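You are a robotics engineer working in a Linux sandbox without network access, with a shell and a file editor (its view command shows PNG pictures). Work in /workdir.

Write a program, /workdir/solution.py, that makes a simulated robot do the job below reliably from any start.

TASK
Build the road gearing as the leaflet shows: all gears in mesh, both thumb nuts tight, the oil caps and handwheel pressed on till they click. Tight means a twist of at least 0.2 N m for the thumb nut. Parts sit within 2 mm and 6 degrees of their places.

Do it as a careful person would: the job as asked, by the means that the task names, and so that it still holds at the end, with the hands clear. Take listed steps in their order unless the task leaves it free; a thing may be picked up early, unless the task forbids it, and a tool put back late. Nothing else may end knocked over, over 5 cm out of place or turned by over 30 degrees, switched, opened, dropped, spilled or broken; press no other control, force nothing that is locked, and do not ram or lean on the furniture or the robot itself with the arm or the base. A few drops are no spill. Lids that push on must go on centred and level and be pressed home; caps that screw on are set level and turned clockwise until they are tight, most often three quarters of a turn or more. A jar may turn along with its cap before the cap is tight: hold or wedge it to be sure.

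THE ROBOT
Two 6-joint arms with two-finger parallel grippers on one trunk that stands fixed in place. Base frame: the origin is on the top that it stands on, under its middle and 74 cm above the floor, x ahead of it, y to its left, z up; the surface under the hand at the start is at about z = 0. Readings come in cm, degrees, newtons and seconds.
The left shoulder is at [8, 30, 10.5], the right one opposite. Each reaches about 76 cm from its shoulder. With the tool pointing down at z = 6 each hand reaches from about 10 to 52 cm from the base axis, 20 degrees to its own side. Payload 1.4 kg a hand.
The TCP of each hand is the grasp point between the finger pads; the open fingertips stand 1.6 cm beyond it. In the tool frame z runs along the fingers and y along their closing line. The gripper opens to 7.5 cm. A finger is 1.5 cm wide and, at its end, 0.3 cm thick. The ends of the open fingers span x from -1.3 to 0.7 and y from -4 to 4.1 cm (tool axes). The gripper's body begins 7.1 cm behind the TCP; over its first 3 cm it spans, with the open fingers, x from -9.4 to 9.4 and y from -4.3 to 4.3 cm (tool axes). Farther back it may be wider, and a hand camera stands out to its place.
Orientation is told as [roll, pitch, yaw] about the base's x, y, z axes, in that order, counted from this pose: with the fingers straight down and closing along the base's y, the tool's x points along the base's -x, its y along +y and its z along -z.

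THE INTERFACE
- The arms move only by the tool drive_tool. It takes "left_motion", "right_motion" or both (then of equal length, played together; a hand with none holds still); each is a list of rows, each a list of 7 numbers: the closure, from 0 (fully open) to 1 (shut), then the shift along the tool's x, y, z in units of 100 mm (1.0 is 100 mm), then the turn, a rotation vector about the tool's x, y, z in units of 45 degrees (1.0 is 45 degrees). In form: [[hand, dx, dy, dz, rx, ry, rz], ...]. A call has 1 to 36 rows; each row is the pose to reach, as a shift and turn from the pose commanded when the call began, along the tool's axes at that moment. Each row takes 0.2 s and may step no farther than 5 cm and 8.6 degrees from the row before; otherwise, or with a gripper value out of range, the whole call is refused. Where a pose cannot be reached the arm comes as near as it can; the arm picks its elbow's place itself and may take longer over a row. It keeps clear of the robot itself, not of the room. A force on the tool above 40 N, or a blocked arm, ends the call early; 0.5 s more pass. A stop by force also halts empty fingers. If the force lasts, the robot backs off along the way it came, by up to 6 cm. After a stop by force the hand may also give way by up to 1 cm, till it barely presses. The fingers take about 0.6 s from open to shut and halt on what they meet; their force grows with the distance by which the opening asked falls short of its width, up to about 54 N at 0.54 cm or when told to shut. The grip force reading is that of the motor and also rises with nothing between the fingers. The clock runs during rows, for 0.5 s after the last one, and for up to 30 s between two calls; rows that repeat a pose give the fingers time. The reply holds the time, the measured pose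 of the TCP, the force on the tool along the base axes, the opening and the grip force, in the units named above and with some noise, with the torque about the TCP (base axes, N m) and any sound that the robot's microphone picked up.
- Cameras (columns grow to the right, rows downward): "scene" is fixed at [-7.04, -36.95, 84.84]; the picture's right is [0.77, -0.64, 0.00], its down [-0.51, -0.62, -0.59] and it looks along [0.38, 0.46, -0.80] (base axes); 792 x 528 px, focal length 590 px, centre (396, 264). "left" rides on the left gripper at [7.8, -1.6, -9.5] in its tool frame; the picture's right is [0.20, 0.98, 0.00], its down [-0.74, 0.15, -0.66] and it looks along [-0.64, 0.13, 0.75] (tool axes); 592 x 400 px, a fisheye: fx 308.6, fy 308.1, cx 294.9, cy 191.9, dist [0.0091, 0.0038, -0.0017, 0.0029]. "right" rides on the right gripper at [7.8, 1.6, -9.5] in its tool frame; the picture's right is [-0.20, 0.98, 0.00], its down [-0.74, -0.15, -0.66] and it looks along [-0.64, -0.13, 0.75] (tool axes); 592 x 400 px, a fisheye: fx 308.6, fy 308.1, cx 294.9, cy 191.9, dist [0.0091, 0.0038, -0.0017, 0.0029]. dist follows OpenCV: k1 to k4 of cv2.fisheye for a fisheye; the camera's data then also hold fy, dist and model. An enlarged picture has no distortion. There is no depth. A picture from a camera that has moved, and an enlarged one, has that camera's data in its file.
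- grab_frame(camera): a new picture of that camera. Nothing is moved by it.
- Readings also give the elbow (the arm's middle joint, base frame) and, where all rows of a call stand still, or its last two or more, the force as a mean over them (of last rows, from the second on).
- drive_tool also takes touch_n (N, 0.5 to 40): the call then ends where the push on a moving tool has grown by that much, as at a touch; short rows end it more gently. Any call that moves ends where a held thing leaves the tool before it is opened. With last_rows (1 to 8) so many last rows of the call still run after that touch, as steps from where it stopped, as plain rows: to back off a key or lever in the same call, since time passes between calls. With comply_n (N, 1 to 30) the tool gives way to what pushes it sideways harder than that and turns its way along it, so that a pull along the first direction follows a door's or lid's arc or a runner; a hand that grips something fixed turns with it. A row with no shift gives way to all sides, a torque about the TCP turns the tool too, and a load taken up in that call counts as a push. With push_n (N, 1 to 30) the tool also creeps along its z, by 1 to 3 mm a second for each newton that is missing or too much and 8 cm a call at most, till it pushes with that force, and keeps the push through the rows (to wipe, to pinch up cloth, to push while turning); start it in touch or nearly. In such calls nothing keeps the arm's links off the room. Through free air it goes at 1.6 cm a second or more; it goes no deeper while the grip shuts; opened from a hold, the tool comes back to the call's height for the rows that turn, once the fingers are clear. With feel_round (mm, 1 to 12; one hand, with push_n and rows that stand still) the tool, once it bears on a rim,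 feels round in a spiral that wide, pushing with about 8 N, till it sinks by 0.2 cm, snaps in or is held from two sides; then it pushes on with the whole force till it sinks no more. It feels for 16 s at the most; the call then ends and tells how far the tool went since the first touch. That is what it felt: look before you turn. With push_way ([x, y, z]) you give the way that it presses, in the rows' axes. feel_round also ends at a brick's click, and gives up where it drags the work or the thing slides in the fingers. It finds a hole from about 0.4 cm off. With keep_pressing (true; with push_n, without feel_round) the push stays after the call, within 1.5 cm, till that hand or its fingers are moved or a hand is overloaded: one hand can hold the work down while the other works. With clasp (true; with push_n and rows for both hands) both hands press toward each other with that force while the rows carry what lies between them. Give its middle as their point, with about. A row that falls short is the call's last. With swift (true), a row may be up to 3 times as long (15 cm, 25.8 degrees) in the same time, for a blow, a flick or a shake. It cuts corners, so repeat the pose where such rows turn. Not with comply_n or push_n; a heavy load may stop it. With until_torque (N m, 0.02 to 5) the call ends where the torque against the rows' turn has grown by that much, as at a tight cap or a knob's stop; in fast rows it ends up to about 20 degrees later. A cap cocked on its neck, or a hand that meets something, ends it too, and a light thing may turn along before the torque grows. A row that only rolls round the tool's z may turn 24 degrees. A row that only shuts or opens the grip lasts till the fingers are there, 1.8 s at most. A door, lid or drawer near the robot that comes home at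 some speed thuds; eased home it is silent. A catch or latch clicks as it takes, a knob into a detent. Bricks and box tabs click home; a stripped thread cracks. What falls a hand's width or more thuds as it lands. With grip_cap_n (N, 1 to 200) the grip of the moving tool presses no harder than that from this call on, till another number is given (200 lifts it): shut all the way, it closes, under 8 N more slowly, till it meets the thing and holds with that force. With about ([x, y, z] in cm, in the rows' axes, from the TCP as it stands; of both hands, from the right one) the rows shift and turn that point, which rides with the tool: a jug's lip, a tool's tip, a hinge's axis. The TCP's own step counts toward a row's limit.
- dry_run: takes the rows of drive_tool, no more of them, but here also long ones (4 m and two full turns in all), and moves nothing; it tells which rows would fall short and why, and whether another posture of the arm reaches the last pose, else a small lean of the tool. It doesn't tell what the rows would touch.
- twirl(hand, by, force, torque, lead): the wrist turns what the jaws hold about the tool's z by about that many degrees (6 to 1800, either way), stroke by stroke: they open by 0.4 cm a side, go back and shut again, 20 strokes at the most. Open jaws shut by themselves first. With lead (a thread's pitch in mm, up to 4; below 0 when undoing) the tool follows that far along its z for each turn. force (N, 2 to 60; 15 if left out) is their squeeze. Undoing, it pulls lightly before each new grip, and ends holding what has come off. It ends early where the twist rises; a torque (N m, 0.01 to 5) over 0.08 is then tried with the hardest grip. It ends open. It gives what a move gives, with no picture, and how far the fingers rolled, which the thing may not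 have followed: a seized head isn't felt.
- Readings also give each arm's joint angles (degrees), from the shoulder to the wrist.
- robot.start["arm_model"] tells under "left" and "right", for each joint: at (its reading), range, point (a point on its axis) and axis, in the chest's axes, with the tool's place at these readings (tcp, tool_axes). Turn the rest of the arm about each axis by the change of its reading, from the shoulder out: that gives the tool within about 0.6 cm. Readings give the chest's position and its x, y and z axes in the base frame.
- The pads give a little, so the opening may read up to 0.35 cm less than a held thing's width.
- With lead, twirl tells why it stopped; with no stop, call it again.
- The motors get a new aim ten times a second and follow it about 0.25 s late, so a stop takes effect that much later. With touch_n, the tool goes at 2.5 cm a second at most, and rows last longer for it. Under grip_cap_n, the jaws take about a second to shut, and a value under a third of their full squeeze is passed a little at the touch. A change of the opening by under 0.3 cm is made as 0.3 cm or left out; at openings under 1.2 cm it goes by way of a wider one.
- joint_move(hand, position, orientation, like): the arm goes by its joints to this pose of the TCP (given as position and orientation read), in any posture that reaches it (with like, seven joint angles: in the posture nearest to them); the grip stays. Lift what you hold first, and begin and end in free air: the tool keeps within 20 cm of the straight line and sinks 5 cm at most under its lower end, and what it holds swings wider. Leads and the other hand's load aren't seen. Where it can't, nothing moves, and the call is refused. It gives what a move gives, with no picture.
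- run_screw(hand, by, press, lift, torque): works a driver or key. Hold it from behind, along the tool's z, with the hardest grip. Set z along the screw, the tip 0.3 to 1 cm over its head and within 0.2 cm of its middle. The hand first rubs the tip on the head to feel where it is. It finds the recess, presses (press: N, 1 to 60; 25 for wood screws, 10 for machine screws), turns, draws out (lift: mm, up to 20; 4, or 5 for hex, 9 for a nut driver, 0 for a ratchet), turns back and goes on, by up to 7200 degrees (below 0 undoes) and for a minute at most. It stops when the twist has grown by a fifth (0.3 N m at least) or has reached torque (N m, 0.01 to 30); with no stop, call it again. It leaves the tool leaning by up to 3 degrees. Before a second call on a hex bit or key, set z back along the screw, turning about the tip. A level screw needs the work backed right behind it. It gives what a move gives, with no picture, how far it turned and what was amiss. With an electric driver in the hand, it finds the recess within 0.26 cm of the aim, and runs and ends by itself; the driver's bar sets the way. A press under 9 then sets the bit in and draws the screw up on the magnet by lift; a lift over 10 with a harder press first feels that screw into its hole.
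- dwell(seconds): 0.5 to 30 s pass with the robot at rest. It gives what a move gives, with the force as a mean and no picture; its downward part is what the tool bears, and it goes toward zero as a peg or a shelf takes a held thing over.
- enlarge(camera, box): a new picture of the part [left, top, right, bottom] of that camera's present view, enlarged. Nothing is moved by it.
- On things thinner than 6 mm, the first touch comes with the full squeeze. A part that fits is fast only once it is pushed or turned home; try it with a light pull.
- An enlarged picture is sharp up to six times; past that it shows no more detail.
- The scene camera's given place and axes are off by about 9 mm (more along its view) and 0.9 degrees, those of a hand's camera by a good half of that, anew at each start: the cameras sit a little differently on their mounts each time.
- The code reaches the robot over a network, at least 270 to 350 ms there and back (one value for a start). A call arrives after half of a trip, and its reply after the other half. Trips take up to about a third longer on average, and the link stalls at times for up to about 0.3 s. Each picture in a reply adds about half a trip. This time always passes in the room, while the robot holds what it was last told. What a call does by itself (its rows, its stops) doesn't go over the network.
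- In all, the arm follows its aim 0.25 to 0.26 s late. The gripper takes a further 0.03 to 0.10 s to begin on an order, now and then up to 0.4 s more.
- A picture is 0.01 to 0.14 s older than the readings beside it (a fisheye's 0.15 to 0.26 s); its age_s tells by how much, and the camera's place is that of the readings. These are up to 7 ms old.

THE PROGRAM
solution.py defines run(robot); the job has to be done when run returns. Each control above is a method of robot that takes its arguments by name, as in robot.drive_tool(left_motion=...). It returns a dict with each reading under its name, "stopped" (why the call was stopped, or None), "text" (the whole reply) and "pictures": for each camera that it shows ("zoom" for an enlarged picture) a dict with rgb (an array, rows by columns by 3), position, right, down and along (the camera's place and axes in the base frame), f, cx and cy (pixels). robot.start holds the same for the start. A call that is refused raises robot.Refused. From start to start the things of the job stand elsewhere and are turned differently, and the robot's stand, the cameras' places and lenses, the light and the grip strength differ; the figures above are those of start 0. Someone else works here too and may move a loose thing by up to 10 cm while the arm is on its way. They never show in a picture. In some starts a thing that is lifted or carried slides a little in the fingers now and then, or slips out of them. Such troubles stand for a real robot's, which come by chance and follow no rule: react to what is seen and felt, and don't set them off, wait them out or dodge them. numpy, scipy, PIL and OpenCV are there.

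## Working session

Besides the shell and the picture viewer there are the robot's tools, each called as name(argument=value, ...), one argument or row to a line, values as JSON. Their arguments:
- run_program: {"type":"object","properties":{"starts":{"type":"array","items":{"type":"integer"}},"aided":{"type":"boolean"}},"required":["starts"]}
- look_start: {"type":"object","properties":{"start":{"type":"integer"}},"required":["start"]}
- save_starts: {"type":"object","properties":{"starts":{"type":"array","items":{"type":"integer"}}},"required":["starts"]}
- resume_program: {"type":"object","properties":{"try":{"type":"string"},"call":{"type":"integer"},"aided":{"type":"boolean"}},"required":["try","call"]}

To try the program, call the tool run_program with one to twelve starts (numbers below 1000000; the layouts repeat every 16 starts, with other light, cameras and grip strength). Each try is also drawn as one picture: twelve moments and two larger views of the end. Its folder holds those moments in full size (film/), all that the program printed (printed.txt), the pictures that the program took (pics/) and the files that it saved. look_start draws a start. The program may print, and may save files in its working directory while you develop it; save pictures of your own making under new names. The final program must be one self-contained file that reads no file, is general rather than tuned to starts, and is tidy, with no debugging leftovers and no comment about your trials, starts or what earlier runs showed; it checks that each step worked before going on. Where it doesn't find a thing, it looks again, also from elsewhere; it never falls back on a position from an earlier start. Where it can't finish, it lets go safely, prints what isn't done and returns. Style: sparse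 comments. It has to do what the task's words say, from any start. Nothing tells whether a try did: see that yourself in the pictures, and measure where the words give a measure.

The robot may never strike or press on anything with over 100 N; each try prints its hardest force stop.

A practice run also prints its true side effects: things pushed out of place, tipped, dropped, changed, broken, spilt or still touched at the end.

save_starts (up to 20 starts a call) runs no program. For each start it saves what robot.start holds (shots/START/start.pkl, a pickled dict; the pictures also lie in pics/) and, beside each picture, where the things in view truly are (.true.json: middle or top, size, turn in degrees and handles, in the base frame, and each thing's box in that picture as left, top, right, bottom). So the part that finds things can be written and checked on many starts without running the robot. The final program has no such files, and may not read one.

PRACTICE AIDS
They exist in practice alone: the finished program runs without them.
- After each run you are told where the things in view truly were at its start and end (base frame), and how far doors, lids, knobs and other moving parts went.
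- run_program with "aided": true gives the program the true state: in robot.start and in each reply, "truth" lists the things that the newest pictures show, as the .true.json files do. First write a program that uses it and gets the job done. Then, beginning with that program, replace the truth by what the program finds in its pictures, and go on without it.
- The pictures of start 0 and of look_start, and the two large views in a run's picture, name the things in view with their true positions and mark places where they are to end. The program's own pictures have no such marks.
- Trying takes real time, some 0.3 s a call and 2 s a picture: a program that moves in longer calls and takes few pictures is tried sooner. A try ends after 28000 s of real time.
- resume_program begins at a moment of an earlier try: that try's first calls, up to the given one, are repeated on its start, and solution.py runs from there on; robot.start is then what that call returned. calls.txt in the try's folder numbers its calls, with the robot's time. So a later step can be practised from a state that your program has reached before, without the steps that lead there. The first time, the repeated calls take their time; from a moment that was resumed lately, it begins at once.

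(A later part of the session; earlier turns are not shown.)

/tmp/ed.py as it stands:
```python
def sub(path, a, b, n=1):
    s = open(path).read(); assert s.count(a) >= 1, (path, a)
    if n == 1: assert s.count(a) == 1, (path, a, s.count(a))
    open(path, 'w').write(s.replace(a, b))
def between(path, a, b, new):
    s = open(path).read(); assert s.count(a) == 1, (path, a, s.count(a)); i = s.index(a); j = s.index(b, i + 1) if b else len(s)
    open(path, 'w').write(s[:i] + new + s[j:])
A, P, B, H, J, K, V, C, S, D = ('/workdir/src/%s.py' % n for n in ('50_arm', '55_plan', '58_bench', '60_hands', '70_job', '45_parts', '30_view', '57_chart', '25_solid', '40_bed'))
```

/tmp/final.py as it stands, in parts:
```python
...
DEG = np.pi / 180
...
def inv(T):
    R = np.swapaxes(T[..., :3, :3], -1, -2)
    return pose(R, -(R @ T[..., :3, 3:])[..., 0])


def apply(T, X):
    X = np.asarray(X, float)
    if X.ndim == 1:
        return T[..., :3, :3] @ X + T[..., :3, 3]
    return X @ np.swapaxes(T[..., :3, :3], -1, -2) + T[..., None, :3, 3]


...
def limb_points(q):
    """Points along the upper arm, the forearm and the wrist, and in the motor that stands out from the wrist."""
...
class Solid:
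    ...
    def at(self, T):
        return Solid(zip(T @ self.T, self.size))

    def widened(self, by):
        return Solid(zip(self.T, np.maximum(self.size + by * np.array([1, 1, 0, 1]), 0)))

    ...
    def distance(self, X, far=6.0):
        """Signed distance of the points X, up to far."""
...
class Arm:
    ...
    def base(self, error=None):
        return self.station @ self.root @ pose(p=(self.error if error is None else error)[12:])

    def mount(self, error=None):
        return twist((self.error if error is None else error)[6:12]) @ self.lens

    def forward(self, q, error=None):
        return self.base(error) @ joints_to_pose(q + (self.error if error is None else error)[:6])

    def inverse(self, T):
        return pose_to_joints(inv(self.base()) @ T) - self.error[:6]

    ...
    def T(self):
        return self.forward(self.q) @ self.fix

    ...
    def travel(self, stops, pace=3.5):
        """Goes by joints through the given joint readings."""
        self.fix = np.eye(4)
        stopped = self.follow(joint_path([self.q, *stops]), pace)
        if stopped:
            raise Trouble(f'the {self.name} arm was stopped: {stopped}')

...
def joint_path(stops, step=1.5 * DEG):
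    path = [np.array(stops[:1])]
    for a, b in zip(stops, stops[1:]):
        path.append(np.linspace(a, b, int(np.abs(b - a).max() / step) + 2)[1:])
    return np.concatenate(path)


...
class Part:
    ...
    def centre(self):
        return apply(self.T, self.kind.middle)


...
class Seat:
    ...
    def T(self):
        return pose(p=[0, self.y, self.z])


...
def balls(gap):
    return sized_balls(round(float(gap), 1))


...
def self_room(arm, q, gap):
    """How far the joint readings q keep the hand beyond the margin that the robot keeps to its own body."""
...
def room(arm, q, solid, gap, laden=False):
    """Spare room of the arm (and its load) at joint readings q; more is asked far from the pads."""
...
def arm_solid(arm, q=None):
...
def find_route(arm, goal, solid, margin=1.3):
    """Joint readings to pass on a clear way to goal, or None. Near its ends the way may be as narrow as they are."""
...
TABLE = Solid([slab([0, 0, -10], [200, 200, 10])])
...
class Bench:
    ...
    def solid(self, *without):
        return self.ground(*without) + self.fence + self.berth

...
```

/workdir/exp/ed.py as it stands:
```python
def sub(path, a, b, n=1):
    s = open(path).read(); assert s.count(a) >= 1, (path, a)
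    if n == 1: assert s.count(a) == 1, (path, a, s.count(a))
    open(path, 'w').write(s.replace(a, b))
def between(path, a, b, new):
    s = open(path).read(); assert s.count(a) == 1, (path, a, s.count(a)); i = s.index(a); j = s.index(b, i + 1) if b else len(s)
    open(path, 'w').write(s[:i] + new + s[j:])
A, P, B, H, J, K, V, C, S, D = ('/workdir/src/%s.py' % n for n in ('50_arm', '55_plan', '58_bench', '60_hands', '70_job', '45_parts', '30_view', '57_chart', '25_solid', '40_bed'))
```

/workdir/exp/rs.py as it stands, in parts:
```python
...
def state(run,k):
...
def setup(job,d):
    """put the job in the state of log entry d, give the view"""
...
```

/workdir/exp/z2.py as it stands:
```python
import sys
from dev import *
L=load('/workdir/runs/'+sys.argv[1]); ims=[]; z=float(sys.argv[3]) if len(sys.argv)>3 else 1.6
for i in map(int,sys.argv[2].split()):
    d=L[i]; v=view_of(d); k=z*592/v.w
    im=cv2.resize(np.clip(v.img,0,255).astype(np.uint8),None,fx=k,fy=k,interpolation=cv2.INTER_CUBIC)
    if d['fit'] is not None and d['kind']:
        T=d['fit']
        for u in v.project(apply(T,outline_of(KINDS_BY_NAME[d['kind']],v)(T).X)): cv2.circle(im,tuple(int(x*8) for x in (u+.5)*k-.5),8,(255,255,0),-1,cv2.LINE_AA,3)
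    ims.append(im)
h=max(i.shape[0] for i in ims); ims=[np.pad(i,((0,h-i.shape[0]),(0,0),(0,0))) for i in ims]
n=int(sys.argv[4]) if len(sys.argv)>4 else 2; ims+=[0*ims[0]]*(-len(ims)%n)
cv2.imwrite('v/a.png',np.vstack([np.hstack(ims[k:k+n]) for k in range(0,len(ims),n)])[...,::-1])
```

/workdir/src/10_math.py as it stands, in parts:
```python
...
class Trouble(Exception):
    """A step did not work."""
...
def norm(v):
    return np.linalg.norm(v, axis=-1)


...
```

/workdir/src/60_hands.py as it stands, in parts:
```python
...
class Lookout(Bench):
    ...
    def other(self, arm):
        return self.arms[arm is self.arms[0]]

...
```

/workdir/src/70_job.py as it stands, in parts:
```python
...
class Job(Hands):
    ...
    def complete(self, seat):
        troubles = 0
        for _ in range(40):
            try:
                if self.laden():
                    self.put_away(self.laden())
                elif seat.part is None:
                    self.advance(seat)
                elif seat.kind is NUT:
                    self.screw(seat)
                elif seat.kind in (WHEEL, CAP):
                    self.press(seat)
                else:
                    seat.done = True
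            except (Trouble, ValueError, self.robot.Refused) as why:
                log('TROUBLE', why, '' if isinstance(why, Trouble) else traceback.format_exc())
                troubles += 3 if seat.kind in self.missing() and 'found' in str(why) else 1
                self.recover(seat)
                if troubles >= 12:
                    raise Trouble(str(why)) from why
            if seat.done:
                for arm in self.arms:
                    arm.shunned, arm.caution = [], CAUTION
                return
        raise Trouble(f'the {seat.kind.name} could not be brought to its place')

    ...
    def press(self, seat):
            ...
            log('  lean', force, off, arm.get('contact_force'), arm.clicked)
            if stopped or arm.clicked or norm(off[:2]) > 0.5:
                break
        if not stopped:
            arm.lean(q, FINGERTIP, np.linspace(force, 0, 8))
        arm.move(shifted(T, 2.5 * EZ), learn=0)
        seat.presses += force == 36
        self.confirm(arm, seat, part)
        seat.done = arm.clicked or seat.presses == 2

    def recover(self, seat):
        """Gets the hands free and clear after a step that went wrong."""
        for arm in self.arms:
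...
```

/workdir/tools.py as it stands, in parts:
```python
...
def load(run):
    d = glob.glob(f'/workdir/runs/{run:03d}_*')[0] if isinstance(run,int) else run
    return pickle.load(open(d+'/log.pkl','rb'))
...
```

```bash
cd /workdir && cat src/50_arm.py; ls runs/044_start270 | head -30; cat lg; cat sm
```

```text
# ---------------------------------------------------------------- an arm

ERROR_SPREAD = np.array([0.02, 0.012, 0.025, 0.045, 0.045, 0.045] + [0.55] * 3 + [0.007] * 3 + [1.8, 1.8, 1.0])
MODEL_NOISE = np.diag([0.1] * 3 + [0.25 * DEG] * 3) ** 2
LAG, CAUTION, UNREACHED = 0.2 * DEG, 0.8, 'out of reach'
STIFFNESS = 100 * np.array([80, 80, 80, 10, 10, 10.0])


class Arm:
    """One arm. Its poses are true ones in the world; error holds the joints' offsets, the camera's and the stand's."""

    def __init__(self, robot, name):
        self.robot, self.name, self.reply = robot, name, robot.start
        model = robot.start['arm_model'][name]
        self.root = pose(p=np.add([*model['point'][0][:2], model['point'][1][2]], [0, 0, robot.start['chest position'][2]]))
        span = np.array(model['range'], float)[[0, 1, 3, 4, 5, 6]] - np.array([0, 0, 0, 0, 90, 0])[:, None]
        span *= np.sign([model['axis'][0][2], 1, 1, 1, 1, 1])[:, None]
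        self.low, self.high = span.min(1) * DEG, span.max(1) * DEG
        self.low[2] = max(self.low[2], BEND + 8 * DEG)
        self.first = View(robot.start['pictures'][name])
        self.lens = inv(self.reading()) @ self.first.read
        self.station = np.eye(4)
        self.error, self.spread = np.zeros(15), np.diag(ERROR_SPREAD ** 2)
        self.sightings, self.mount_seen = [], None
        self.fix = np.eye(4)
        self.command = self.reading()
        self.opening, self.squeeze = FULL_GAP, None
        self.load = self.hold = self.held_gap = None
        self.clicked, self.shunned, self.caution, self.beside = False, [], CAUTION, Solid([])

    def get(self, key):
        return np.array(self.reply[f'{self.name}_{key}'], float)

    def reading(self):
        roll, pitch, yaw = self.get('orientation') * DEG
        return pose(spin(EZ, yaw) @ spin(EY, pitch) @ spin(EX, roll) @ DOWN, self.get('position'))

    def read_joints(self, T):
        return pose_to_joints(inv(self.root) @ T)

    @property
    def q(self):
        return self.read_joints(self.reading())

    @property
    def gap(self):
        return float(self.get('finger_gap'))

    def base(self, error=None):
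        return self.station @ self.root @ pose(p=(self.error if error is None else error)[12:])

    def mount(self, error=None):
        return twist((self.error if error is None else error)[6:12]) @ self.lens

    def forward(self, q, error=None):
        return self.base(error) @ joints_to_pose(q + (self.error if error is None else error)[:6])

    def inverse(self, T):
        return pose_to_joints(inv(self.base()) @ T) - self.error[:6]

    def slack(self, q):
        return np.nan_to_num(np.minimum(q - self.low, self.high - q).min(-1), nan=-1.0)

    @property
    def T(self):
        return self.forward(self.q) @ self.fix

    def strain(self, q, point, force):
        """How far beyond q the soft joints must aim for a point of the tool to push with that force."""
        here = apply(self.forward(q), point)
        return np.stack([(apply(self.forward(q + 1e-5 * d), point) - here) @ force for d in np.eye(6)], -1) / (1e-5 * STIFFNESS)

    def camera_misfit(self, error, q, T):
        return untwist(inv(T) @ self.forward(q, error) @ self.mount(error))

    def calibrate(self):
        q, T, root = (np.array(a) for a in zip(*self.sightings))

        def residuals(e):
            r = (root @ self.camera_misfit(e, q, T)[..., None])[..., 0]
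            r = r / np.maximum(1, norm(r) / 4)[:, None] ** 0.5
            seen = [] if self.mount_seen is None else self.mount_seen[1] @ (e[6:12] - self.mount_seen[0])
            return np.concatenate([r.ravel(), e / ERROR_SPREAD, seen])
        for _ in range(3):
            r = residuals(self.error)
            J = np.stack([(residuals(self.error + 1e-5 * d) - r) / 1e-5 for d in np.eye(15)], 1)
            self.spread = np.linalg.inv(J.T @ J)
            self.error = self.error - self.spread @ J.T @ r

    def sight_fingers(self, views):
        """Learns the camera's place from the open fingers, which stand still while the ground changes."""
        view = copy.copy(views[0])
        view.img, view.T = np.mean([v.img for v in views], 0), self.lens
        view.hidden, view.tensors = np.zeros_like(view.hidden), {}
        z = np.concatenate([np.linspace(1.35, -1.0, 16), np.linspace(-1.35, -3.5, 20)])
        edge = [np.stack([0.6 + 0 * z, FULL_GAP / 2 + finger_thickness(z + dz), z + dz], 1) for dz in (0, 0.01)]
        X = np.concatenate([edge[0], grid([0.55], FULL_GAP / 2 + np.array([0.02, 0.08, 0.14]), [TIP])])
        D = np.concatenate([unit(edge[1] - edge[0]), np.tile(-EY, (3, 1))])
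        c = Contour(np.concatenate([X, X * [1, -1, 1]]), np.concatenate([D, D * [-1, 1, -1]]))
        T = search(view, np.eye(4), np.eye(4), c, [1.6, 1.6, 1.6, 0, 0, 0], 4000)
        fit = refine(view, T, np.eye(4), np.diag(2 * ERROR_SPREAD[6:12]) ** 2, lambda _: c, [3, 2, 1.5], np.eye(4), 0.5)
        if fit.support > 0.7:
            self.mount_seen = untwist(inv(fit.T)), np.linalg.cholesky(np.linalg.inv(fit.cov)).T
        return fit

    def camera_doubt(self, q):
        T = self.forward(q) @ self.mount()
        J = np.stack([self.camera_misfit(self.error + 1e-5 * d, q, T) / 1e-5 for d in np.eye(15)], 1)
        return J @ self.spread @ J.T + MODEL_NOISE

    def picture(self, box=None):
        if box is None:
            view = View(self.robot.grab_frame(camera=self.name)['pictures'][self.name], self)
        else:
            view = View(self.robot.enlarge(camera=self.name, box=[int(round(b)) for b in box])['pictures']['zoom'], self)
        view.q = self.read_joints(view.read @ inv(self.lens))
        view.T = self.forward(view.q) @ self.fix @ self.mount()
        return view

    def zoom(self, centre, radius):
        """An enlarged picture of a ball in the world, or None where it is out of view."""
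        view = self.first
        view.T = self.T @ self.mount()
        size = np.array([view.w, view.h])
        uv, half = view.project(centre), np.clip(radius * view.scale(centre), 40, view.h / 2 - 1)
        if not view.inside(uv, 3):
            return None
        uv = np.clip(uv, half, size - half)
        return self.picture([*(uv - half), *(uv + half)])

    def shade(self, view):
        """Marks as hidden what the hand and its load cover in one of its own views."""
        tool = view.T @ inv(self.mount())
        for X in [*hand_hulls(self.gap), *(self.load.kind.solid.at(self.hold).corners() if self.load else ())]:
            view.paint(view.hidden, apply(tool, X), 0.012 * view.f[0])
        return view

    def localise(self, view):
        """Corrects the view and the arm's pose by the bed plate, if enough of it shows. Gives the doubt that is left."""
        doubt = 2 * self.camera_doubt(view.q)
        vague = np.sqrt(np.trace(doubt[3:, 3:])) > 2.1 * DEG
        believed, view.T = view.T, self.forward(view.q) @ self.mount()
        rough = find_bed(view, [0, 0], 22, yaws(3, 13, -12)) if vague else None
        fit = sight_bed(view, doubt, [40, 25, 14, 7, 4, 2.5, 2] if vague else [12, 6, 3.5, 2.5, 2],
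                        np.eye(4) if rough is None else rough)
        log('  bed', fit.count, fit.support)
        if fit.count < (200 if vague else 20) or fit.support < (0.7 if vague else 0.5 if fit.count < 50 else 0.35):
            view.T = believed
            return doubt
        if fit.count > 140 and all(np.abs(view.q - s[0]).max() > 6 * DEG for s in self.sightings):
            self.sightings.append((view.q, fit.T, np.linalg.cholesky(np.linalg.inv(MODEL_NOISE + 4 * fit.cov)).T))
            self.calibrate()
        self.seen_at(view, fit.T)
        return 4 * fit.cov

    def seen_at(self, view, T):
        view.T, self.fix = T, inv(self.forward(view.q)) @ T @ inv(self.mount())

    def rows(self, poses):
        steps = untwist(inv(self.command) @ np.array(poses))
        wide = np.flatnonzero(norm(steps[:, 3:]) > 165 * DEG)
        return [[float(x) for x in (1 - self.opening / FULL_GAP, *(s[:3] / 10), *(s[3:] / (45 * DEG)))]
                for s in (steps[:wide[0]] if len(wide) else steps)]

    def drive(self, poses, **options):
        """Plays poses (as the robot reads them), one a row. Returns why it stopped, or None."""
        poses = list(poses)
        if self.squeeze is not None:
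            options['grip_cap_n'] = self.squeeze
        while poses:
            rows = self.rows(poses[:36])
            self.reply = self.robot.drive_tool(**{f'{self.name}_motion': rows}, **options)
            self.command, poses = poses[len(rows) - 1], poses[len(rows):]
            self.clicked |= any(sound in str(self.reply.get('heard')) for sound in ('snap', 'click'))
            stopped = self.reply['stopped'] or (UNREACHED if UNREACHED in self.reply['text'] else None)
            if stopped:
                log('  stopped:', stopped[:150], self.get('contact_force'))
                self.command = self.reading()
            if stopped == UNREACHED:
                self.caution = min(self.caution + 0.4, 2.0)
            if self.load and self.gap < self.held_gap - 0.5:
                raise Trouble(f'the {self.load.kind.name} slipped out of the fingers')
            if stopped:
                return stopped
        return None

    def play(self, path, pace=3.5, rest=1, **options):
        """Follows a dense path of joint readings, easing in and out; pace is in cm a row."""
        poses = self.root @ joints_to_pose(path)
        hops = untwist(inv(poses[:-1]) @ poses[1:])
        effort = np.maximum(norm(hops[:, :3]) / pace, norm(hops[:, 3:]) / min(7.5 * DEG, pace * 4 * DEG))
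        length = np.concatenate([[0], np.cumsum(effort + 1e-9)])
        n = int(np.ceil(length[-1])) + (2 if length[-1] > 1.5 else 0)
        speed = np.minimum(np.minimum(np.arange(1, n + 1), np.arange(n, 0, -1)) / 2, 1)
        marks = np.cumsum(speed) / speed.sum() * length[-1]
        q = np.stack([np.interp(marks, length, path[:, j]) for j in range(6)], 1)
        poses = list(self.root @ joints_to_pose(q))
        return self.drive(poses + poses[-1:] * rest, **options)

    def follow(self, path, pace, learn=0.45, **options):
        """Plays a path a little ahead of the joints' friction, and learns from where a free move comes to rest."""
        lead = LAG * np.clip(np.diff(path, axis=0) / np.abs(np.diff(path, axis=0)).max(1, initial=1e-9)[:, None] * 12, -1, 1)
        stopped = self.play(np.vstack([self.read_joints(self.command), path[1:] + lead]), pace, **options)
        if learn and not stopped:
            felt = self.root @ joints_to_pose(self.q + lead[-1])
            self.command = self.command @ twist(learn * untwist(inv(self.command) @ felt))
        return stopped

    def travel(self, stops, pace=3.5):
        """Goes by joints through the given joint readings."""
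        self.fix = np.eye(4)
        stopped = self.follow(joint_path([self.q, *stops]), pace)
        if stopped:
            raise Trouble(f'the {self.name} arm was stopped: {stopped}')

    def trace(self, poses, pace=1.5, **options):
        """Goes through true poses that lie close together."""
        path = self.inverse(np.array(poses) @ inv(self.fix))
        if self.slack(path).min() < 0:
            raise Trouble(f'the {self.name} arm is at its limit')
        return self.follow(path, pace, **options)

    def move(self, *stops, pace=1.5, **options):
        """Goes in straight lines through true poses."""
        return self.trace(line([self.T, *stops]), pace, **options)

    def lift(self, by):
        """Goes straight up, as far as the joints allow."""
        poses = shifted(self.T, np.linspace(0, by, 24)[:, None] * EZ)
        poses = poses[np.cumprod(self.slack(self.inverse(poses @ inv(self.fix))) > 0) > 0]
        if len(poses) > 1:
            self.trace(poses, 1.0, learn=0)

    def sink(self, T, pace, **options):
        """Goes plumb down to T, without righting what it is off to the side."""
        return self.trace(line([shifted(T, max((self.T - T)[2, 3], 0.1) * EZ), T]), pace, **options)

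    def approach(self, T, points, within=0.06, tries=3):
        """Comes down on T till points of the tool are where they belong, with the joints lagging as they will farther down."""
        for _ in range(tries):
            stopped = self.move(shifted(T, 0.6 * EZ), learn=0) or self.sink(T, 0.5, learn=0.75)
            if stopped:
                self.shunned.append(self.inverse(T))
                raise Trouble(f'the {self.name} arm was stopped: {stopped}')
            if np.max(norm((apply(self.T, points) - apply(T, points)) * [1, 1, 0.3])) < within:
                break

    def lean(self, q, point, forces):
        """Aims beyond the joint readings q, so that a point of the tool pushes down with these forces in turn."""
        return self.drive([self.root @ joints_to_pose(q + self.strain(q, point, -f * EZ)) for f in forces])

    def grip(self, opening, squeeze=None):
        self.opening, self.squeeze = float(np.clip(opening, 0, FULL_GAP)), squeeze or self.squeeze
        return self.drive([self.command] * 2)


def joint_path(stops, step=1.5 * DEG):
    path = [np.array(stops[:1])]
    for a, b in zip(stops, stops[1:]):
        path.append(np.linspace(a, b, int(np.abs(b - a).max() / step) + 2)[1:])
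    return np.concatenate(path)


def line(stops, step=0.4):
    poses = [stops[0]]
    for a, b in zip(stops, stops[1:]):
        d = untwist(inv(a) @ b)
        poses += list(a @ twist(np.linspace(0, d, int(max(norm(d[:3]), 12 * norm(d[3:])) / step) + 2)[1:]))
    return np.array(poses)


calls.txt
film
film.png
log.pkl
log.txt
pics
printed.txt
solution.py
start.pkl
state_0.pkl
state_1.pkl
state_10.pkl
state_11.pkl
state_12.pkl
state_13.pkl
state_14.pkl
state_15.pkl
state_16.pkl
state_17.pkl
state_2.pkl
state_3.pkl
state_4.pkl
state_5.pkl
state_6.pkl
state_7.pkl
state_8.pkl
state_9.pkl
state_end.pkl
#!/bin/bash
# ./lg RUN FROM [N]  : log from a checkpoint on
awk "/CHECKPOINT $2 /{p=1} p||\"$2\"==\"-\"" /workdir/runs/$1/log.txt | sed -e 's/stopped in row \([0-9]*\) ([a-z]* hand): the force on the tool changed.*as far along as th/touch \1/' -e 's/stopped in row \([0-9]*\) ([a-z]* hand): the torque grew.*measured one/torque \1/' | grep -v "guess" | awk '/^   #/{printf "%s", $1" "; next} {print}' | cut -c1-${4:-200} | head -${3:-100}
#!/bin/bash
cd /workdir; for r in "$@"; do ./py exp/su.py $r | tr -d '\n' | sed -E 's/ \| M:[a-z ]{4} h[0-9]+p?l{1,2}t?( h[0-9]+)? P[0-9]+/./g; s/ \| P:[a-z]+\.+ P[0-9]+/p/g; s/ \| S:s+ P[0-9]+/s/g; s/ \| R:[a-z ]{4} h[0-9]+l{1,2}/r/g; s/  +/ /g; s/ out of the fingers//g; s/is not where it was/moved/g' ; echo; done
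```

```bash
cd /workdir && grep -n -B14 -A12 "above 40\|over 40\|force stop\|was stopped" runs/044_start270/log.txt | cut -c1-230 | head -70; for r in runs/04[234]_*; do echo -n "$(basename $r): "; grep -c "was stopped" $r/log.txt; done | tr '\n' ' '
```

```text
1246-  bridge 19 0.48
1247-  sight [0.24, -0.16, -0.01] [0.21, 0.34, 0.03]
1248-   #444 sight
1249-  at [[-0.27, -0.08, 0.54]]
1250-  bed 52 0.85
1251-  bridge 22 0.55
1252-  sight [0.21, -0.17, 0.0] [0.27, 0.29, 0.05]
1253-   #445 sight
1254-   #446 hold
1255-  hold 0.59 foot [0.4, 0.04, -0.13] turn [0.38, 11.65, 0.46]
1256-TROUBLE the oil cap has shifted too far in the fingers  ['advance:2782', 'insert:2815']
1257-   #447 hold
1258-  hold 0.63 foot [0.09, -0.02, 0.2] turn [0.19, 6.14, 0.17]
1259-  stopped: stopped in row 16 (right hand): the force on the tool passed its limit at 66 N (the readings are from after the stop); the commanded pose is now the m [0.9, 0.4, 0.7]
1260:TROUBLE the right arm was stopped: stopped in row 16 (right hand): the force on the tool passed its limit at 66 N (the readings are from after the stop); the commanded pose is now the measured one  ['put_away:2692', 'set_down
1261-   #448 hold
1262-  hold 0.66 foot [0.06, -0.03, 0.18] turn [0.29, 5.3, 0.21]
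1263-   #449 hold
1264-  hold 0.7 foot [0.03, -0.01, 0.02] turn [0.27, 1.13, 0.17]
1265-  lower [0.09, 0.03, -0.05] F [0.6, -0.2, 0.2] M [0.0, -0.03, 0.0]
1266-MOUNT oil cap 3.04 left cost 1.33 from [17.09, -0.97, 1.1] to [0.0, 3.04, 8.73] slant [12.0, 12.0] t 2469.9
1267-   #450 look
1268-  look [0.58] [-0.01, 0.02, 0.13]
1269-  descent [0.06, 0.03, 0.01] F [0.0, -0.5, 0.4]
1270-  gap 1.58 of 1.7 force 27.5 [-0.2, -0.9, 0.0]
1271-  bed 58 0.82
1272-  bridge 163 0.6
042_start240: 0 042_start241: 0 042_start242: 0 042_start243: 0 042_start244: 0 042_start245: 0 042_start246: 0 042_start247: 0 043_start248: 0 043_start249: 0 043_start250: 0 043_start251: 0 043_start252: 0 043_start253: 0 043_start254: 0 043_start255: 0 044_start256: 0 044_start257: 0 044_start258: 0 044_start259: 0 044_start260: 0 044_start261: 0 044_start262: 0 044_start263: 0 044_start265: 0 044_start267: 0 044_start270: 1 044_start271: 0 
```

```bash
cd /workdir && cat runs/04[234]_*/log.txt | grep TROUBLE | sed -E 's/^ *[0-9.]+ *//; s/: stopped.*//; s/: the force.*//' | cut -c1-90 | sort | uniq -c | sort -rn | head -30; for r in runs/04[234]_*; do echo -n "$(basename $r | sed 's/.*start//'):$(grep -c TROUBLE $r/log.txt) "; done
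```

```text
      5 TROUBLE the oil cap is not where it was  ['advance:2779', 'fetch:2481', 'recheck:2122']
      5 TROUBLE the oil cap is not where it was  ['advance:2726', 'fetch:2433', 'recheck:2081']
      4 TROUBLE the stub axle is not to be found  ['advance:2714']
      4 TROUBLE the oil cap has shifted too far in the fingers  ['advance:2782', 'insert:2815']
      4 TROUBLE the handwheel is not where it was  ['advance:2726', 'fetch:2433', 'recheck:2081']
      3 TROUBLE the oil cap is not where it was  ['advance:2772', 'inspect:2142', 'recheck:2122']
      3 TROUBLE the oil cap is not where it was  ['advance:2719', 'inspect:2101', 'recheck:2081']
      3 TROUBLE the oil cap has shifted too far in the fingers  ['advance:2729', 'insert:2762']
      3 TROUBLE the fingers missed the oil cap  ['advance:2779', 'fetch:2506']
      2 TROUBLE the stub axle is not where it was  ['advance:2719', 'inspect:2101', 'recheck:2081'
      2 TROUBLE the right arm is at its limit  ['advance:2782', 'insert:2819', 'start_thread:2909'
      2 TROUBLE the pinion shaft is not where it was  ['advance:2779', 'fetch:2481', 'recheck:2122
      2 TROUBLE the pinion shaft is not where it was  ['advance:2772', 'inspect:2142', 'recheck:21
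      2 TROUBLE the oil cap slipped out of the fingers  ['advance:2731', 'set_down:2564', 'go:1826
      2 TROUBLE the oil cap is not in its place  ['advance:2782', 'insert:2825', 'confirm:2885']
      2 TROUBLE the handwheel is not where it was  ['advance:2779', 'fetch:2481', 'recheck:2122']
      2 TROUBLE the double gear slipped out of the fingers  ['advance:2782', 'insert:2808', 'go:18
      1 TROUBLE there is no way to take the oil cap  ['advance:2724']
      1 TROUBLE there is no way to take the bearing bridge  ['advance:2724']
      1 TROUBLE the thumb nut slipped out of the fingers  ['advance:2782', 'insert:2808', 'go:1860
      1 TROUBLE the thumb nut slipped out of the fingers  ['advance:2726', 'fetch:2465', 'lift:974
      1 TROUBLE the thumb nut is not where it was  ['advance:2726', 'fetch:2433', 'recheck:2081']
      1 TROUBLE the tall spacer slipped out of the fingers  ['advance:2729', 'insert:2755', 'go:18
      1 TROUBLE the tall spacer is not where it was  ['advance:2772', 'inspect:2142', 'recheck:212
      1 TROUBLE the tall spacer is not where it was  ['advance:2726', 'fetch:2433', 'recheck:2081'
      1 TROUBLE the tall spacer is not where it was  ['advance:2719', 'inspect:2101', 'recheck:208
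      1 TROUBLE the stub axle slipped out of the fingers  ['advance:2782', 'insert:2808', 'go:1860
      1 TROUBLE the stub axle slipped out of the fingers  ['advance:2779', 'fetch:2514', 'lift:982
      1 TROUBLE the stub axle slipped out of the fingers  ['advance:2726', 'fetch:2465', 'lift:974
      1 TROUBLE the short spacer is not where it was  ['advance:2779', 'fetch:2481', 'recheck:2122
240:4 241:1 242:1 243:1 244:1 245:0 246:4 247:3 248:3 249:6 250:4 251:1 252:2 253:9 254:2 255:1 256:7 257:0 258:1 259:6 260:4 261:1 262:9 263:2 265:8 267:0 270:7 271:0 
```

```bash
cd /workdir && cat exp/rs.py; sed -n 58,100p src/25_solid.py; grep -n "^24[0-9][0-9]\|^[0-9]* 24[3-5][0-9]" runs/044_start270/calls.txt | sed -n 1,14p
```

```text
# offline restore of a checkpoint
from dev import *
import dev
class R0:
    Refused=RuntimeError
def state(run,k):
    g=vars(dev)
    class Up(pickle.Unpickler):
        def persistent_load(self, p):
            if p == 'cells': m = np.arange(-256, 257) * .25; return np.stack([*np.meshgrid(m, m), np.zeros((513, 513))], -1)
            if p[:4] == 'img:': return np.zeros((*map(int, p.split(':')[1:]), 3), np.float32)
            return R0 if p == 'robot' else KINDS_BY_NAME[p[5:]] if p[:5] == 'kind:' else g[p[4:]]
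    job=Up(open(f'/workdir/runs/{run}/state_{k}.pkl','rb')).load()
    for a in job.arms: a.__dict__.setdefault('caution', CAUTION)
    [job.__dict__.setdefault(k, v) for k, v in dict(refuted=[], homes={}, combed={}, charted=None, berth=Solid([]), oddities=[], lost=None).items()]
    return job
def setup(job,d):
    """put the job in the state of log entry d, give the view"""
    v=view_of(d); job.parts=[Part(KINDS_BY_NAME[n],T,seat=s or None) for n,T,s in d['parts']]
    if 'h' in d:
        arm=v.arm=job.arms[d['h']=='right']
        for a in job.arms: a.load=None
        arm.reply=dict(arm.reply); arm.reply[arm.name+'_finger_gap']=d['gap']; arm.hold=d['hold']
        if d['load']: 
            c=[p for p in job.parts if p.kind.name==d['load'] and not p.seat]; arm.load=c[0] if c else None
    return v

def finger_back(z):
    return np.interp(z, [-5.4, -4.8, -3.7, -2, 0, TIP], [-9.6, -7.5, -5.6, -3.7, -1.9, -0.55])


def finger_thickness(z):
    return np.interp(z, [-4.8, -3.5, -1.18, 1.5], [2.25, 1.75, 0.772, 0.29])


def in_fingers(X, gap, margin):
    x, y, z = X[..., 0], np.abs(X[..., 1]) - gap / 2, X[..., 2]
    return ((z < TIP + margin) & (x < FRONT + margin) & (x > finger_back(z) - margin)
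            & ((y > -margin) | (z < -6.3)) & (y < finger_thickness(z) + margin))


def hand_hulls(gap):
    """Convex pieces that cover what the hand's camera sees of the hand."""
    for side in (-1, 1):
        for levels in ((TIP, -1.2), (-1.2, -3.7), (-3.7, -5.4, -6.6)):
            yield np.array([[x, side * (gap / 2 + t), z] for z in levels
                            for x in (FRONT, finger_back(z)) for t in (0, finger_thickness(z))])
    yield grid([-9.6, 1.0], np.linspace(-6.5, 6.5, 5), [-6.3, -9.0])


def hand_balls(gap):
    """Rows of x, y, z and radius that fill the fingers, the gripper's body and the camera."""
    balls = []
    for z in (1.45, 1.0, 0.5, 0.0, -0.6, -1.3, -2.1, -3.0, -4.0, -5.0, -6.0):
        r = finger_thickness(z) / 2
        a, b = finger_back(z + 0.7 * r) + r, FRONT - r
        xs = np.linspace(a, b, int((b - a) / max(0.45, 1.4 * r)) + 2)
        balls.append(grid(xs, [-gap / 2 - r, gap / 2 + r], [z], [r]))
    balls.append(grid(np.linspace(-8.4, -0.6, 5), np.linspace(-3.2, 3.2, 4), [-7.9], [1.4]))
    balls.append(grid([-4.4], [0], [-11.5, -14, -17], [3.6]))
    balls.append(grid([1, 3, 5], [0], [-11.5], [1.6]))
    balls.append(grid([8.3], [-1.3, 1.3], [-10.2], [2.0]))
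    return np.concatenate(balls)


1209:1209 2430.5 s drive_tool
1210:1210 2432.3 s drive_tool
1211:1211 2432.7 s grab_frame
1212:1212 2434.1 s drive_tool
1213:1213 2434.5 s grab_frame
1214:1214 2435.0 s enlarge
1215:1215 2436.9 s drive_tool
1216:1216 2438.2 s drive_tool
1217:1217 2438.5 s enlarge
1218:1218 2445.1 s drive_tool
1219:1219 2446.3 s drive_tool
1220:1220 2448.4 s drive_tool
1221:1221 2448.7 s enlarge
1222:1222 2455.5 s drive_tool
```

```bash
cd /workdir && cat > exp/h4.py <<'EOF'
from rs import *
run='044_start270'
L = load('/workdir/runs/' + run)
job = state(run, 15)
Q=[]
for i in (447,448,449):
    d=L[i]; v=setup(job,d); arm=v.arm
    tool=v.T@inv(arm.mount()); Q.append(arm.inverse(tool)); print(i,tool[:3,3].round(1),'z',tool[:3,2].round(2),'x',tool[:3,0].round(2),(Q[-1]/DEG).round(0), d['gap'])
print([ (p.kind.name,p.centre.round(1).tolist()) for p in job.parts if not p.seat])
print('root',arm.base()[:3,3].round(1), 'other', (job.other(arm).q/DEG).round())
def rep(q):
    out=[]
    for n,s in [(p.kind.name,p.kind.solid.at(p.T)) for p in job.parts if p is not arm.load]+[('furn',job.furniture),('table',TABLE),('other',arm_solid(job.other(arm)))]:
        hand=balls(1.6); D=(s.distance(apply(arm.forward(q),hand[:,:3]),8.5)-hand[:,3]); lim=s.distance(apply(arm.base(), limb_points(q[None] + arm.error[:6])),9).min()
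        if D.min()<2.5 or lim<7: out.append((n,round(float(D.min()),1),hand[D.argmin(),:3].round(1).tolist(),round(float(lim),1)))
    return out, self_room(arm,q[None],1.6).round(1)
for q in Q: print(rep(q))
EOF
./py exp/h4.py; ./py exp/z2.py 044_start270 "446 447 448 449" 1 2 | tail -1; ls runs/044_start270/film
```

```text
447 [ 0.5  2.2 12. ] z [-0.59  0.57 -0.57] x [-0.4   0.4   0.82] [ 31.  35.  86.  82.  54. -67.] 1.58
448 [-10.8  -9.1   4.5] z [ 0.02 -0.17 -0.99] x [-0.85 -0.52  0.07] [ 61.   9. 115.  68.  -5. -31.] 1.56
449 [16.6 -2.   3.2] z [-0.12  0.53 -0.84] x [-0.13  0.83  0.54] [  20.   39.   85.   55.   33. -103.] 1.56
[('oil cap', [-10.7, -9.2, 1.7]), ('short spacer', [10.2, -9.3, 1.0]), ('oil cap', [6.5, -2.9, 0.8])]
root [-21.1 -29.6  10. ] other [-48.  10.  87.  78.   1.   2.]
([('stub axle', 2.2, [-0.8, 1.0, 1.0], 9.0), ('stub axle', 2.2, [-2.8, -1.4, -2.1], 9.0), ('bearing bridge', 1.3, [-2.8, -1.4, -2.1], 9.0), ('final drive gear', 2.2, [-7.8, -1.9, -6.0], 9.0), ('handwheel', 1.7, [0.5, 0.9, 1.4], 9.0), ('other', -2.5, [8.3, 1.3, -10.2], 9.0)], array([17.3]))
([('stub axle', 2.3, [-7.8, -1.9, -6.0], 9.0), ('bearing bridge', 1.5, [-7.8, -1.9, -6.0], 9.0), ('final drive gear', 2.2, [-5.4, -1.9, -5.0], 9.0), ('other', 4.7, [-8.4, 3.2, -7.9], 2.5)], array([8.9]))
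([('table', 1.5, [-0.4, 0.9, 1.4], 9.0)], array([20.7]))
00_0s.png
01_63s.png
02_150s.png
03_374s.png
04_632s.png
05_874s.png
06_1199s.png
07_1646s.png
08_2074s.png
09_2554s.png
10_2983s.png
11_3243s.png
```

```bash
cd /workdir && grep -n "travel(" src/*.py exp/devlib.py exp/full.py exp/t1.py | cut -c1-160; echo; for r in runs/04[234]_*; do echo -n "$(grep -c 'lean 36' $r/log.txt) "; done; echo; cat runs/04[234]_*/log.txt | grep "lean.*True" | awk '{for(i=1;i<=NF;i++) if($i=="lean") print $(i+1)}' | sort -n | uniq -c | tr '\n' ';'; echo; cat runs/04[234]_*/log.txt | grep -B1 -A0 "tighten" | grep tighten | tail -4 | cut -c1-120; sed -n 1,135p src/60_hands.py
```

```text
src/50_arm.py:209:    def travel(self, stops, pace=3.5):
src/60_hands.py:24:        arm.travel(stops, 3.0 if arm.load else 4.0)
src/60_hands.py:36:            arm.travel([stances[np.argsort(hidden + 0.003 * np.arange(len(stances)))[rank]]])
src/60_hands.py:41:                arm.travel([self.stance(arm)])
src/60_hands.py:46:            arm.travel([arm.inverse(tool_pose(arm.T[:3, 3] + [-8, 0, 3], 0, -5 * DEG)), self.stance(arm)])
exp/t1.py:40:    for a in self.arms: a.travel([a.inverse(tool_pose(a.T[:3,3]+[-8,0,3],0,-5*DEG)),self.stance(a)])

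2 0 0 0 0 0 0 0 0 0 0 0 0 0 0 0 0 0 0 0 0 0 0 0 0 0 0 0 
     16 12;     58 16;     29 20;      4 24;
  tighten [-0.08, -0.08, 0.21] 53.7
  tighten [0.08, 0.1, 0.21] 54.0
  tighten [0.09, 0.03, 0.33] 54.2
  tighten [0.08, 0.06, 0.41] 54.5
# ---------------------------------------------------------------- moving about and looking

class Lookout(Bench):
    """Moves the arms clear of all things, and looks with their cameras."""

    def other(self, arm):
        return self.arms[arm is self.arms[0]]

    def stance(self, arm, swing=48, bends=(-12, 78, 62)):
        return np.array([np.sign(arm.root[1, 3]) * swing, *bends, 0, 0]) * DEG

    def park(self, arm):
        if np.abs(arm.q - self.stance(arm)).max() > 3 * DEG:
            self.go(arm, self.stance(arm), make_way=False)

    def go(self, arm, q, margin=1.3, make_way=True):
        other = self.other(arm)
        if make_way:
            self.park(other)
        stops = find_route(arm, q, self.solid() + arm_solid(other).widened(1.2), margin)
        arm.shunned.append(q)
        if stops is None:
            raise Trouble(f'there is no clear way for the {arm.name} arm')
        arm.travel(stops, 3.0 if arm.load else 4.0)
        arm.shunned.pop()

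    @contextlib.contextmanager
    def arms_aside(self, rank=0, points=None):
        """Swings the parked arms to where they hide least (by rank) of the table, or these points, from the scene camera."""
        view = View(self.robot.start['pictures']['scene'])
        uv = view.project(grid(np.arange(2, 58, 2), np.arange(-46, 48, 2), [1]) if points is None
                          else apply(inv(self.arms[0].station), points))
        for arm in self.arms:
            stances = [self.stance(arm, swing, bends) for bends in ((-12, 78, 62), (12, 52, 65)) for swing in (48, 22, 70, 90, 115)]
            hidden = [view.sample(uv, view.cover(arm_solid(arm, q).at(inv(arm.station))))[view.inside(uv)].mean() for q in stances]
            arm.travel([stances[np.argsort(hidden + 0.003 * np.arange(len(stances)))[rank]]])
        try:
            yield
        finally:
            for arm in self.arms:
                arm.travel([self.stance(arm)])

    def survey(self):
        """Gets to know the bench and the arms."""
        for arm in self.arms:
            arm.travel([arm.inverse(tool_pose(arm.T[:3, 3] + [-8, 0, 3], 0, -5 * DEG)), self.stance(arm)])
        for rank in (0, 2, 4, 6, 8, 1, 3):
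            with self.arms_aside(rank):
                if self.find_station():
                    found = self.find_leaflet(90)
                    self.explore(self.scene_view(), self.scene_view)
                    break
        else:
            raise Trouble('the bed is not to be seen')
        for rank, least in enumerate((90, 75, 60, 15)):
            if not found:
                with self.arms_aside(rank, apply(self.glimpses[-1][1], grid([0], np.arange(-26, 27), [1]))):
                    found = self.find_leaflet(least)
        self.set_fence(PINION.height)
        for arm in self.arms:
            self.calibrate(arm)
        self.mind_each_other()
        for _ in range(3):
            if self.block is None:
                self.search(AXLE)
        spots = []
        for again in (False, True):
            if self.missing():
                self.look_round(again)
                spots += self.patches(['yellow', 'bright', 'grey', 'red'])
        self.set_fence(PINION.height)
        doubtful = self.surplus()
        self.parts = [p for p in self.parts if p not in doubtful]
        for target in itertools.takewhile(lambda _: self.missing(),
                                          itertools.chain([p.centre for p in doubtful], self.blind_spots())):
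            self.explore_at(target)
        self.oddities = [P for P in spots if self.things().distance(P) > 1.5]
        self.set_fence()

    def mind_each_other(self):
        for arm, other in (self.arms, self.arms[::-1]):
            arm.beside = arm_solid(other, self.stance(other)).widened(1.5)

    def set_fence(self, height=0.0):
        """Keeps the arms over the area that the job's own things take up, and above that height."""
        station = self.arms[0].station
        P = apply(inv(station), [np.zeros(3), *(p.centre for p in self.parts)])
        far, left, right = max(P[:, 0].max() + 10, 66), max(P[:, 1].max() + 10, 55), min(P[:, 1].min() - 10, -55)
        walls = [slab([far + 20, 0, 40], [20, 150, 40]), slab([40, left + 20, 11], [60, 20, 11]),
                 slab([40, right - 20, 11], [60, 20, 11])]
        self.fence = Solid(walls + ([slab([40, 0, 0], [40, 60, height])] if height else [])).at(station)

    def calibrate(self, arm):
        """Looks at the bed from several postures to learn where the hand truly is."""
        s = scatter(4000)
        poses = tool_pose(s[:, :3] * [10.5, 22, 3.2] + [-2.5, 0, 16.7], s[:, 3] * np.pi, s[:, 4] * 35 * DEG)
        uv = arm.first.pixels(apply(inv(poses @ arm.mount()), grid([-4, 4], [-14, 0, 14], [PLATE[2]])))
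        Q = arm.inverse(poses[(arm.first.inside(uv, 15) & (uv[..., 1] < 0.58 * arm.first.h)).sum(1) >= 5])
        Q = Q[arm.slack(Q) > 3 * DEG]
        Q = Q[(room(arm, Q, self.solid(), FULL_GAP) > 2.5) & (self_room(arm, Q, FULL_GAP) > 3)]
        tried, views = [], []
        while len(arm.sightings) < 7 and len(tried) < min(14, len(Q)):
            novelty = np.min([norm(Q - q) for q in tried], 0) if tried else -norm(Q - np.median(Q, 0))
            tried.append(Q[novelty.argmax()])
            with contextlib.suppress(Trouble):
                self.go(arm, tried[-1], 3.0)
                views.append(arm.picture())
                arm.localise(views[-1])
                note('calibrate', views[-1])
        if len(arm.sightings) < 3:
            raise Trouble(f'the {arm.name} hand could not make out the bed')
        arm.sight_fingers(views)
        arm.calibrate()
        log('calibrated', arm.name, len(tried), arm.mount_seen is not None, arm.error[:6] / DEG, arm.error[6:9], arm.error[12:])

    def stand_over(self, target, distance, shun=()):
        """Brings a hand's camera to look down on the target; with shun, aslant and from elsewhere than these places."""
        A = grid(around(24), np.arange(-45, 46, 15) * DEG, np.arange(-30, 31, 15) * DEG, [1, 1.35])
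        R, options = spin(EZ, A[:, 0]) @ spin(EY, A[:, 1]) @ spin(EX, A[:, 2]) @ DOWN, []
        for arm in self.arms:
            poses = pose(R, target) @ pose(p=-apply(arm.mount(), distance * A[:, 3:] * unit([0, -0.3, 1])))
            eye, Q = apply(poses, arm.mount()[:3, 3]), arm.inverse(poses)
            cost = reach_costs(arm, poses, self.solid().widened(1.0), np.full(len(R), FULL_GAP), (0.0, -1.0)) + 2 * A[:, 3]
            cost += 8 * (1 - unit(eye - target)[:, 2]) + 0.4 * np.abs(Q - arm.q).max(1) + 0.5 * (arm is not self.active())
            for place in shun:
                cost += 5 * (norm(eye - place) < 0.5 * distance) + 4 * (unit(eye - target)[:, 2] > 0.96) / len(shun)
            options += [(cost[k], arm, Q[k]) for k in np.argsort(cost)[:4] if cost[k] < np.inf]
        for _, arm, q in sorted(options, key=lambda o: o[0]):
            with contextlib.suppress(Trouble):
                arm.opening = FULL_GAP
                self.go(arm, q)
                return arm
        raise Trouble('no hand can look there')

    def active(self):
```

```bash
cd /workdir && grep -n "PRESS\|lean\|placed\|TROUBLE\|MOUNT\|RELAY" runs/042_start240/log.txt | sed -n '/MOUNT handwheel/,$p' | cut -c1-130 | awk '!/lean (4|8|12|20|24|28|32) /' | head -50; for r in runs/04[234]_*; do echo -n "$(grep -c 'lean.*True' $r/log.txt)/$(grep -c PRESS $r/log.txt) "; done
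```

```text
618:MOUNT handwheel 8.14 right cost 1.82 from [17.13, -25.73, 2.92] to [0.0, 8.14, 9.3] slant [29.9, 30.0] t 1527.2
648:   #226 placed
649:  placed [-0.13, -0.05, 0.15] tilt 0.4 0.58
650:PRESS handwheel left 1.51 t 1588.6
658:  lean 16 [-0.18, 0.15, -0.29] [-0.8, -0.2, 14.3] False
663:  lean 36 [-0.39, 0.19, -0.78] [-0.4, 0.6, 30.6] False
668:   #229 placed
669:  placed [-0.04, 0.02, -0.15] tilt 0.19 0.55
670:PRESS handwheel left 1.51 t 1631.7
678:  lean 16 [-0.23, 0.09, -0.32] [-0.2, -0.1, 15.3] False
683:  lean 36 [-0.34, 0.23, -0.78] [-0.6, -1.0, 30.4] False
688:   #232 placed
689:  placed [-0.03, 0.03, -0.14] tilt 0.13 0.55
694:TROUBLE the oil cap is not where it was  ['advance:2719', 'inspect:2101', 'recheck:2081']
742:RELAY oil cap 3.04 right cost 2.11 from [-8.12, -30.93, 0.86] to [-13.19, 0.08, 0.85] slant [2.35, 2.06] t 1714.1
757:MOUNT oil cap 3.04 right cost 5.38 from [-13.2, -1.26, 0.85] to [0.0, 3.04, 8.73] slant [42.22, 48.0] t 1750.8
797:   #272 placed
798:  placed [0.0, 0.03, 0.14] tilt 0.49 0.67
799:PRESS oil cap left 1.52 t 1823.6
807:  lean 16 [0.07, 0.03, -0.26] [0.4, -0.6, 15.9] False
814:   #275 placed
815:  placed [-0.09, 0.09, 0.06] tilt 0.24 0.66
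818:RELAY oil cap -2.05 right cost 5.64 from [-13.05, -30.66, 0.89] to [-10.19, -20.92, 0.85] slant [17.39, 16.8] t 1864.2
831:MOUNT oil cap -2.05 right cost 6.68 from [-10.73, -22.22, 0.85] to [0.0, -2.05, 8.73] slant [41.74, 48.0] t 1906.2
861:   #286 placed
862:  placed [-0.03, -0.01, 0.07] tilt 0.34 0.68
863:PRESS oil cap left 1.61 t 1959.9
872:  lean 16 [0.03, 0.01, -0.39] [-1.2, 0.3, 14.4] True
877:   #289 placed
878:  placed [-0.01, 0.02, -0.11] tilt 0.32 0.68
881:RELAY oil cap -7.15 right cost 6.47 from [-6.19, -27.29, 0.85] to [-10.19, -2.08, 0.85] slant [41.91, 11.91] t 1995.7
891:MOUNT oil cap -7.15 left cost 7.71 from [-10.8, -0.8, 0.85] to [0.0, -7.15, 8.73] slant [35.8, 54.0] t 2034.7
916:   #299 placed
917:  placed [-0.01, 0.02, 0.06] tilt 0.71 0.68
918:PRESS oil cap left 1.79 t 2087.8
927:  lean 16 [-0.22, 0.01, -0.44] [-1.3, 1.2, 14.9] True
932:   #302 placed
933:  placed [-0.03, -0.02, -0.06] tilt 0.08 0.68
3/5 4/4 4/4 4/4 4/4 4/4 4/4 4/4 4/4 0/0 4/4 4/4 4/4 4/4 4/4 4/4 4/4 4/4 4/4 4/4 4/4 4/4 4/4 4/4 4/4 4/4 4/4 4/4 
```

```bash
cd /workdir && sed -n 636,689p runs/042_start240/log.txt | grep -v "#\|bed\|bridge" | cut -c1-140; grep -n "heard" exp/devlib.py exp/full.py | head
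```

```text
  sight [0.25, -0.05, 0.1] [-0.07, 0.55, -0.23]
  at [[-0.04, -0.05, 0.13]]
  touch [0.1, -0.07, -0.16] [0.0, 1.0, -0.3]
  peck [0.13, -0.09, -0.89] [0.6, 0.6, -1.1]
  lower [0.11, 0.07, -0.05] F [1.3, 0.8, 0.7] M [-0.03, 0.03, -0.03]
  hold 0.56 foot [-0.09, 0.01, 0.02] turn [0.03, -3.74, -0.02]
  sight [0.22, 0.06, -0.14] [0.13, 0.57, -0.58]
  placed [-0.13, -0.05, 0.15] tilt 0.4 0.58
PRESS handwheel left 1.51 t 1588.6
  sight [-0.02, 0.11, -0.04] [0.2, 0.1, -0.26]
  lean 4 [-0.06, 0.09, -0.06] [-0.6, 0.7, 5.3] False
  lean 8 [-0.08, 0.13, -0.1] [-0.2, 0.2, 9.6] False
  lean 12 [-0.09, 0.16, -0.15] [0.4, -1.1, 12.5] False
  lean 16 [-0.18, 0.15, -0.29] [-0.8, -0.2, 14.3] False
  lean 20 [-0.17, 0.17, -0.33] [-0.4, -0.6, 20.2] False
  lean 24 [-0.19, 0.16, -0.42] [-1.2, 0.0, 22.8] False
  lean 28 [-0.22, 0.18, -0.6] [0.0, -0.3, 25.2] False
  lean 32 [-0.37, 0.23, -0.75] [-0.2, 0.6, 26.4] False
  lean 36 [-0.39, 0.19, -0.78] [-0.4, 0.6, 30.6] False
  sight [-0.01, 0.09, -0.01] [0.31, 0.3, -0.2]
  placed [-0.04, 0.02, -0.15] tilt 0.19 0.55
PRESS handwheel left 1.51 t 1631.7
  sight [0.02, 0.02, -0.01] [0.22, 0.14, 0.04]
  lean 4 [-0.17, 0.12, -0.23] [-1.8, 0.2, 3.2] False
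  lean 8 [-0.18, 0.12, -0.27] [-0.5, -0.4, 9.0] False
  lean 12 [-0.2, 0.12, -0.29] [0.1, 0.2, 9.7] False
  lean 16 [-0.23, 0.09, -0.32] [-0.2, -0.1, 15.3] False
  lean 20 [-0.21, 0.15, -0.36] [0.2, -0.2, 19.0] False
  lean 24 [-0.22, 0.14, -0.41] [-0.7, -0.4, 22.3] False
  lean 28 [-0.27, 0.15, -0.55] [0.0, 0.5, 24.5] False
  lean 32 [-0.36, 0.21, -0.75] [-0.3, -1.7, 26.7] False
  lean 36 [-0.34, 0.23, -0.78] [-0.6, -1.0, 30.4] False
  sight [0.03, 0.11, -0.01] [0.2, 0.05, -0.15]
  placed [-0.03, 0.03, -0.14] tilt 0.13 0.55
exp/devlib.py:35:            if out.get('heard'): log('   HEARD', out['heard'], 'call', self.n)
```

```bash
cd /workdir && head -22 src/10_math.py && ./py - <<'EOF'
from ed import *
sub(A,"norm(hops[:, 3:]) / min(7.5 * DEG, pace * 4 * DEG))","norm(hops[:, 3:]) / np.minimum(7.5 * DEG, pace * 4 * DEG))")
sub(H,"""        stops = find_route(arm, q, self.solid() + arm_solid(other).widened(1.2), margin)
""","""        solid = self.solid() + arm_solid(other).widened(1.2)
        stops = find_route(arm, q, solid, margin)
""")
sub(H,"""        arm.travel(stops, 3.0 if arm.load else 4.0)
""","""        # The lagging arm cuts corners, so it goes slowly where there is little room.
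        spare = np.pad(room(arm, joint_path([arm.q, *stops])[1:], solid, max(arm.gap, arm.opening), True), 3, 'edge')
        spare = np.lib.stride_tricks.sliding_window_view(spare, 7).min(1)
        arm.travel(stops, np.clip(1.6 * spare, 1.3, 3.0 if arm.load else 4.0))
""")
sub(J,"""                if troubles >= 12:
                    raise Trouble(str(why)) from why
""","""                if troubles >= 12:
                    raise Trouble(str(why)) from why
                print(f'Trying again, as {why}.')
""")
sub(J,"""        seat.done = arm.clicked or seat.presses == 2
""","""        seat.done = arm.clicked or seat.presses == 2
        if seat.done and not arm.clicked:
            print(f'The {seat.kind.name} is in its place and has twice taken the full push, but no click was heard.')
""")
EOF
grep -n "ndimage" src/*.py | head
```

```text
"""Builds the road gearing of the leaflet with two arms and their hand cameras.

Lengths are in cm. The world frame lies on the table under the middle of the bed plate,
with y along the row of bushes toward the pinion end.
"""
import contextlib
import copy
import functools
import itertools
from dataclasses import dataclass

import cv2
import numpy as np
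from scipy.ndimage import gaussian_filter1d
from scipy.sparse.csgraph import dijkstra
from scipy.spatial.transform import Rotation

cv2.setNumThreads(1)
EX, EY, EZ = np.eye(3)
DOWN = np.diag([-1.0, 1.0, -1.0])
DEG = np.pi / 180

src/10_math.py:14:from scipy.ndimage import gaussian_filter1d
```

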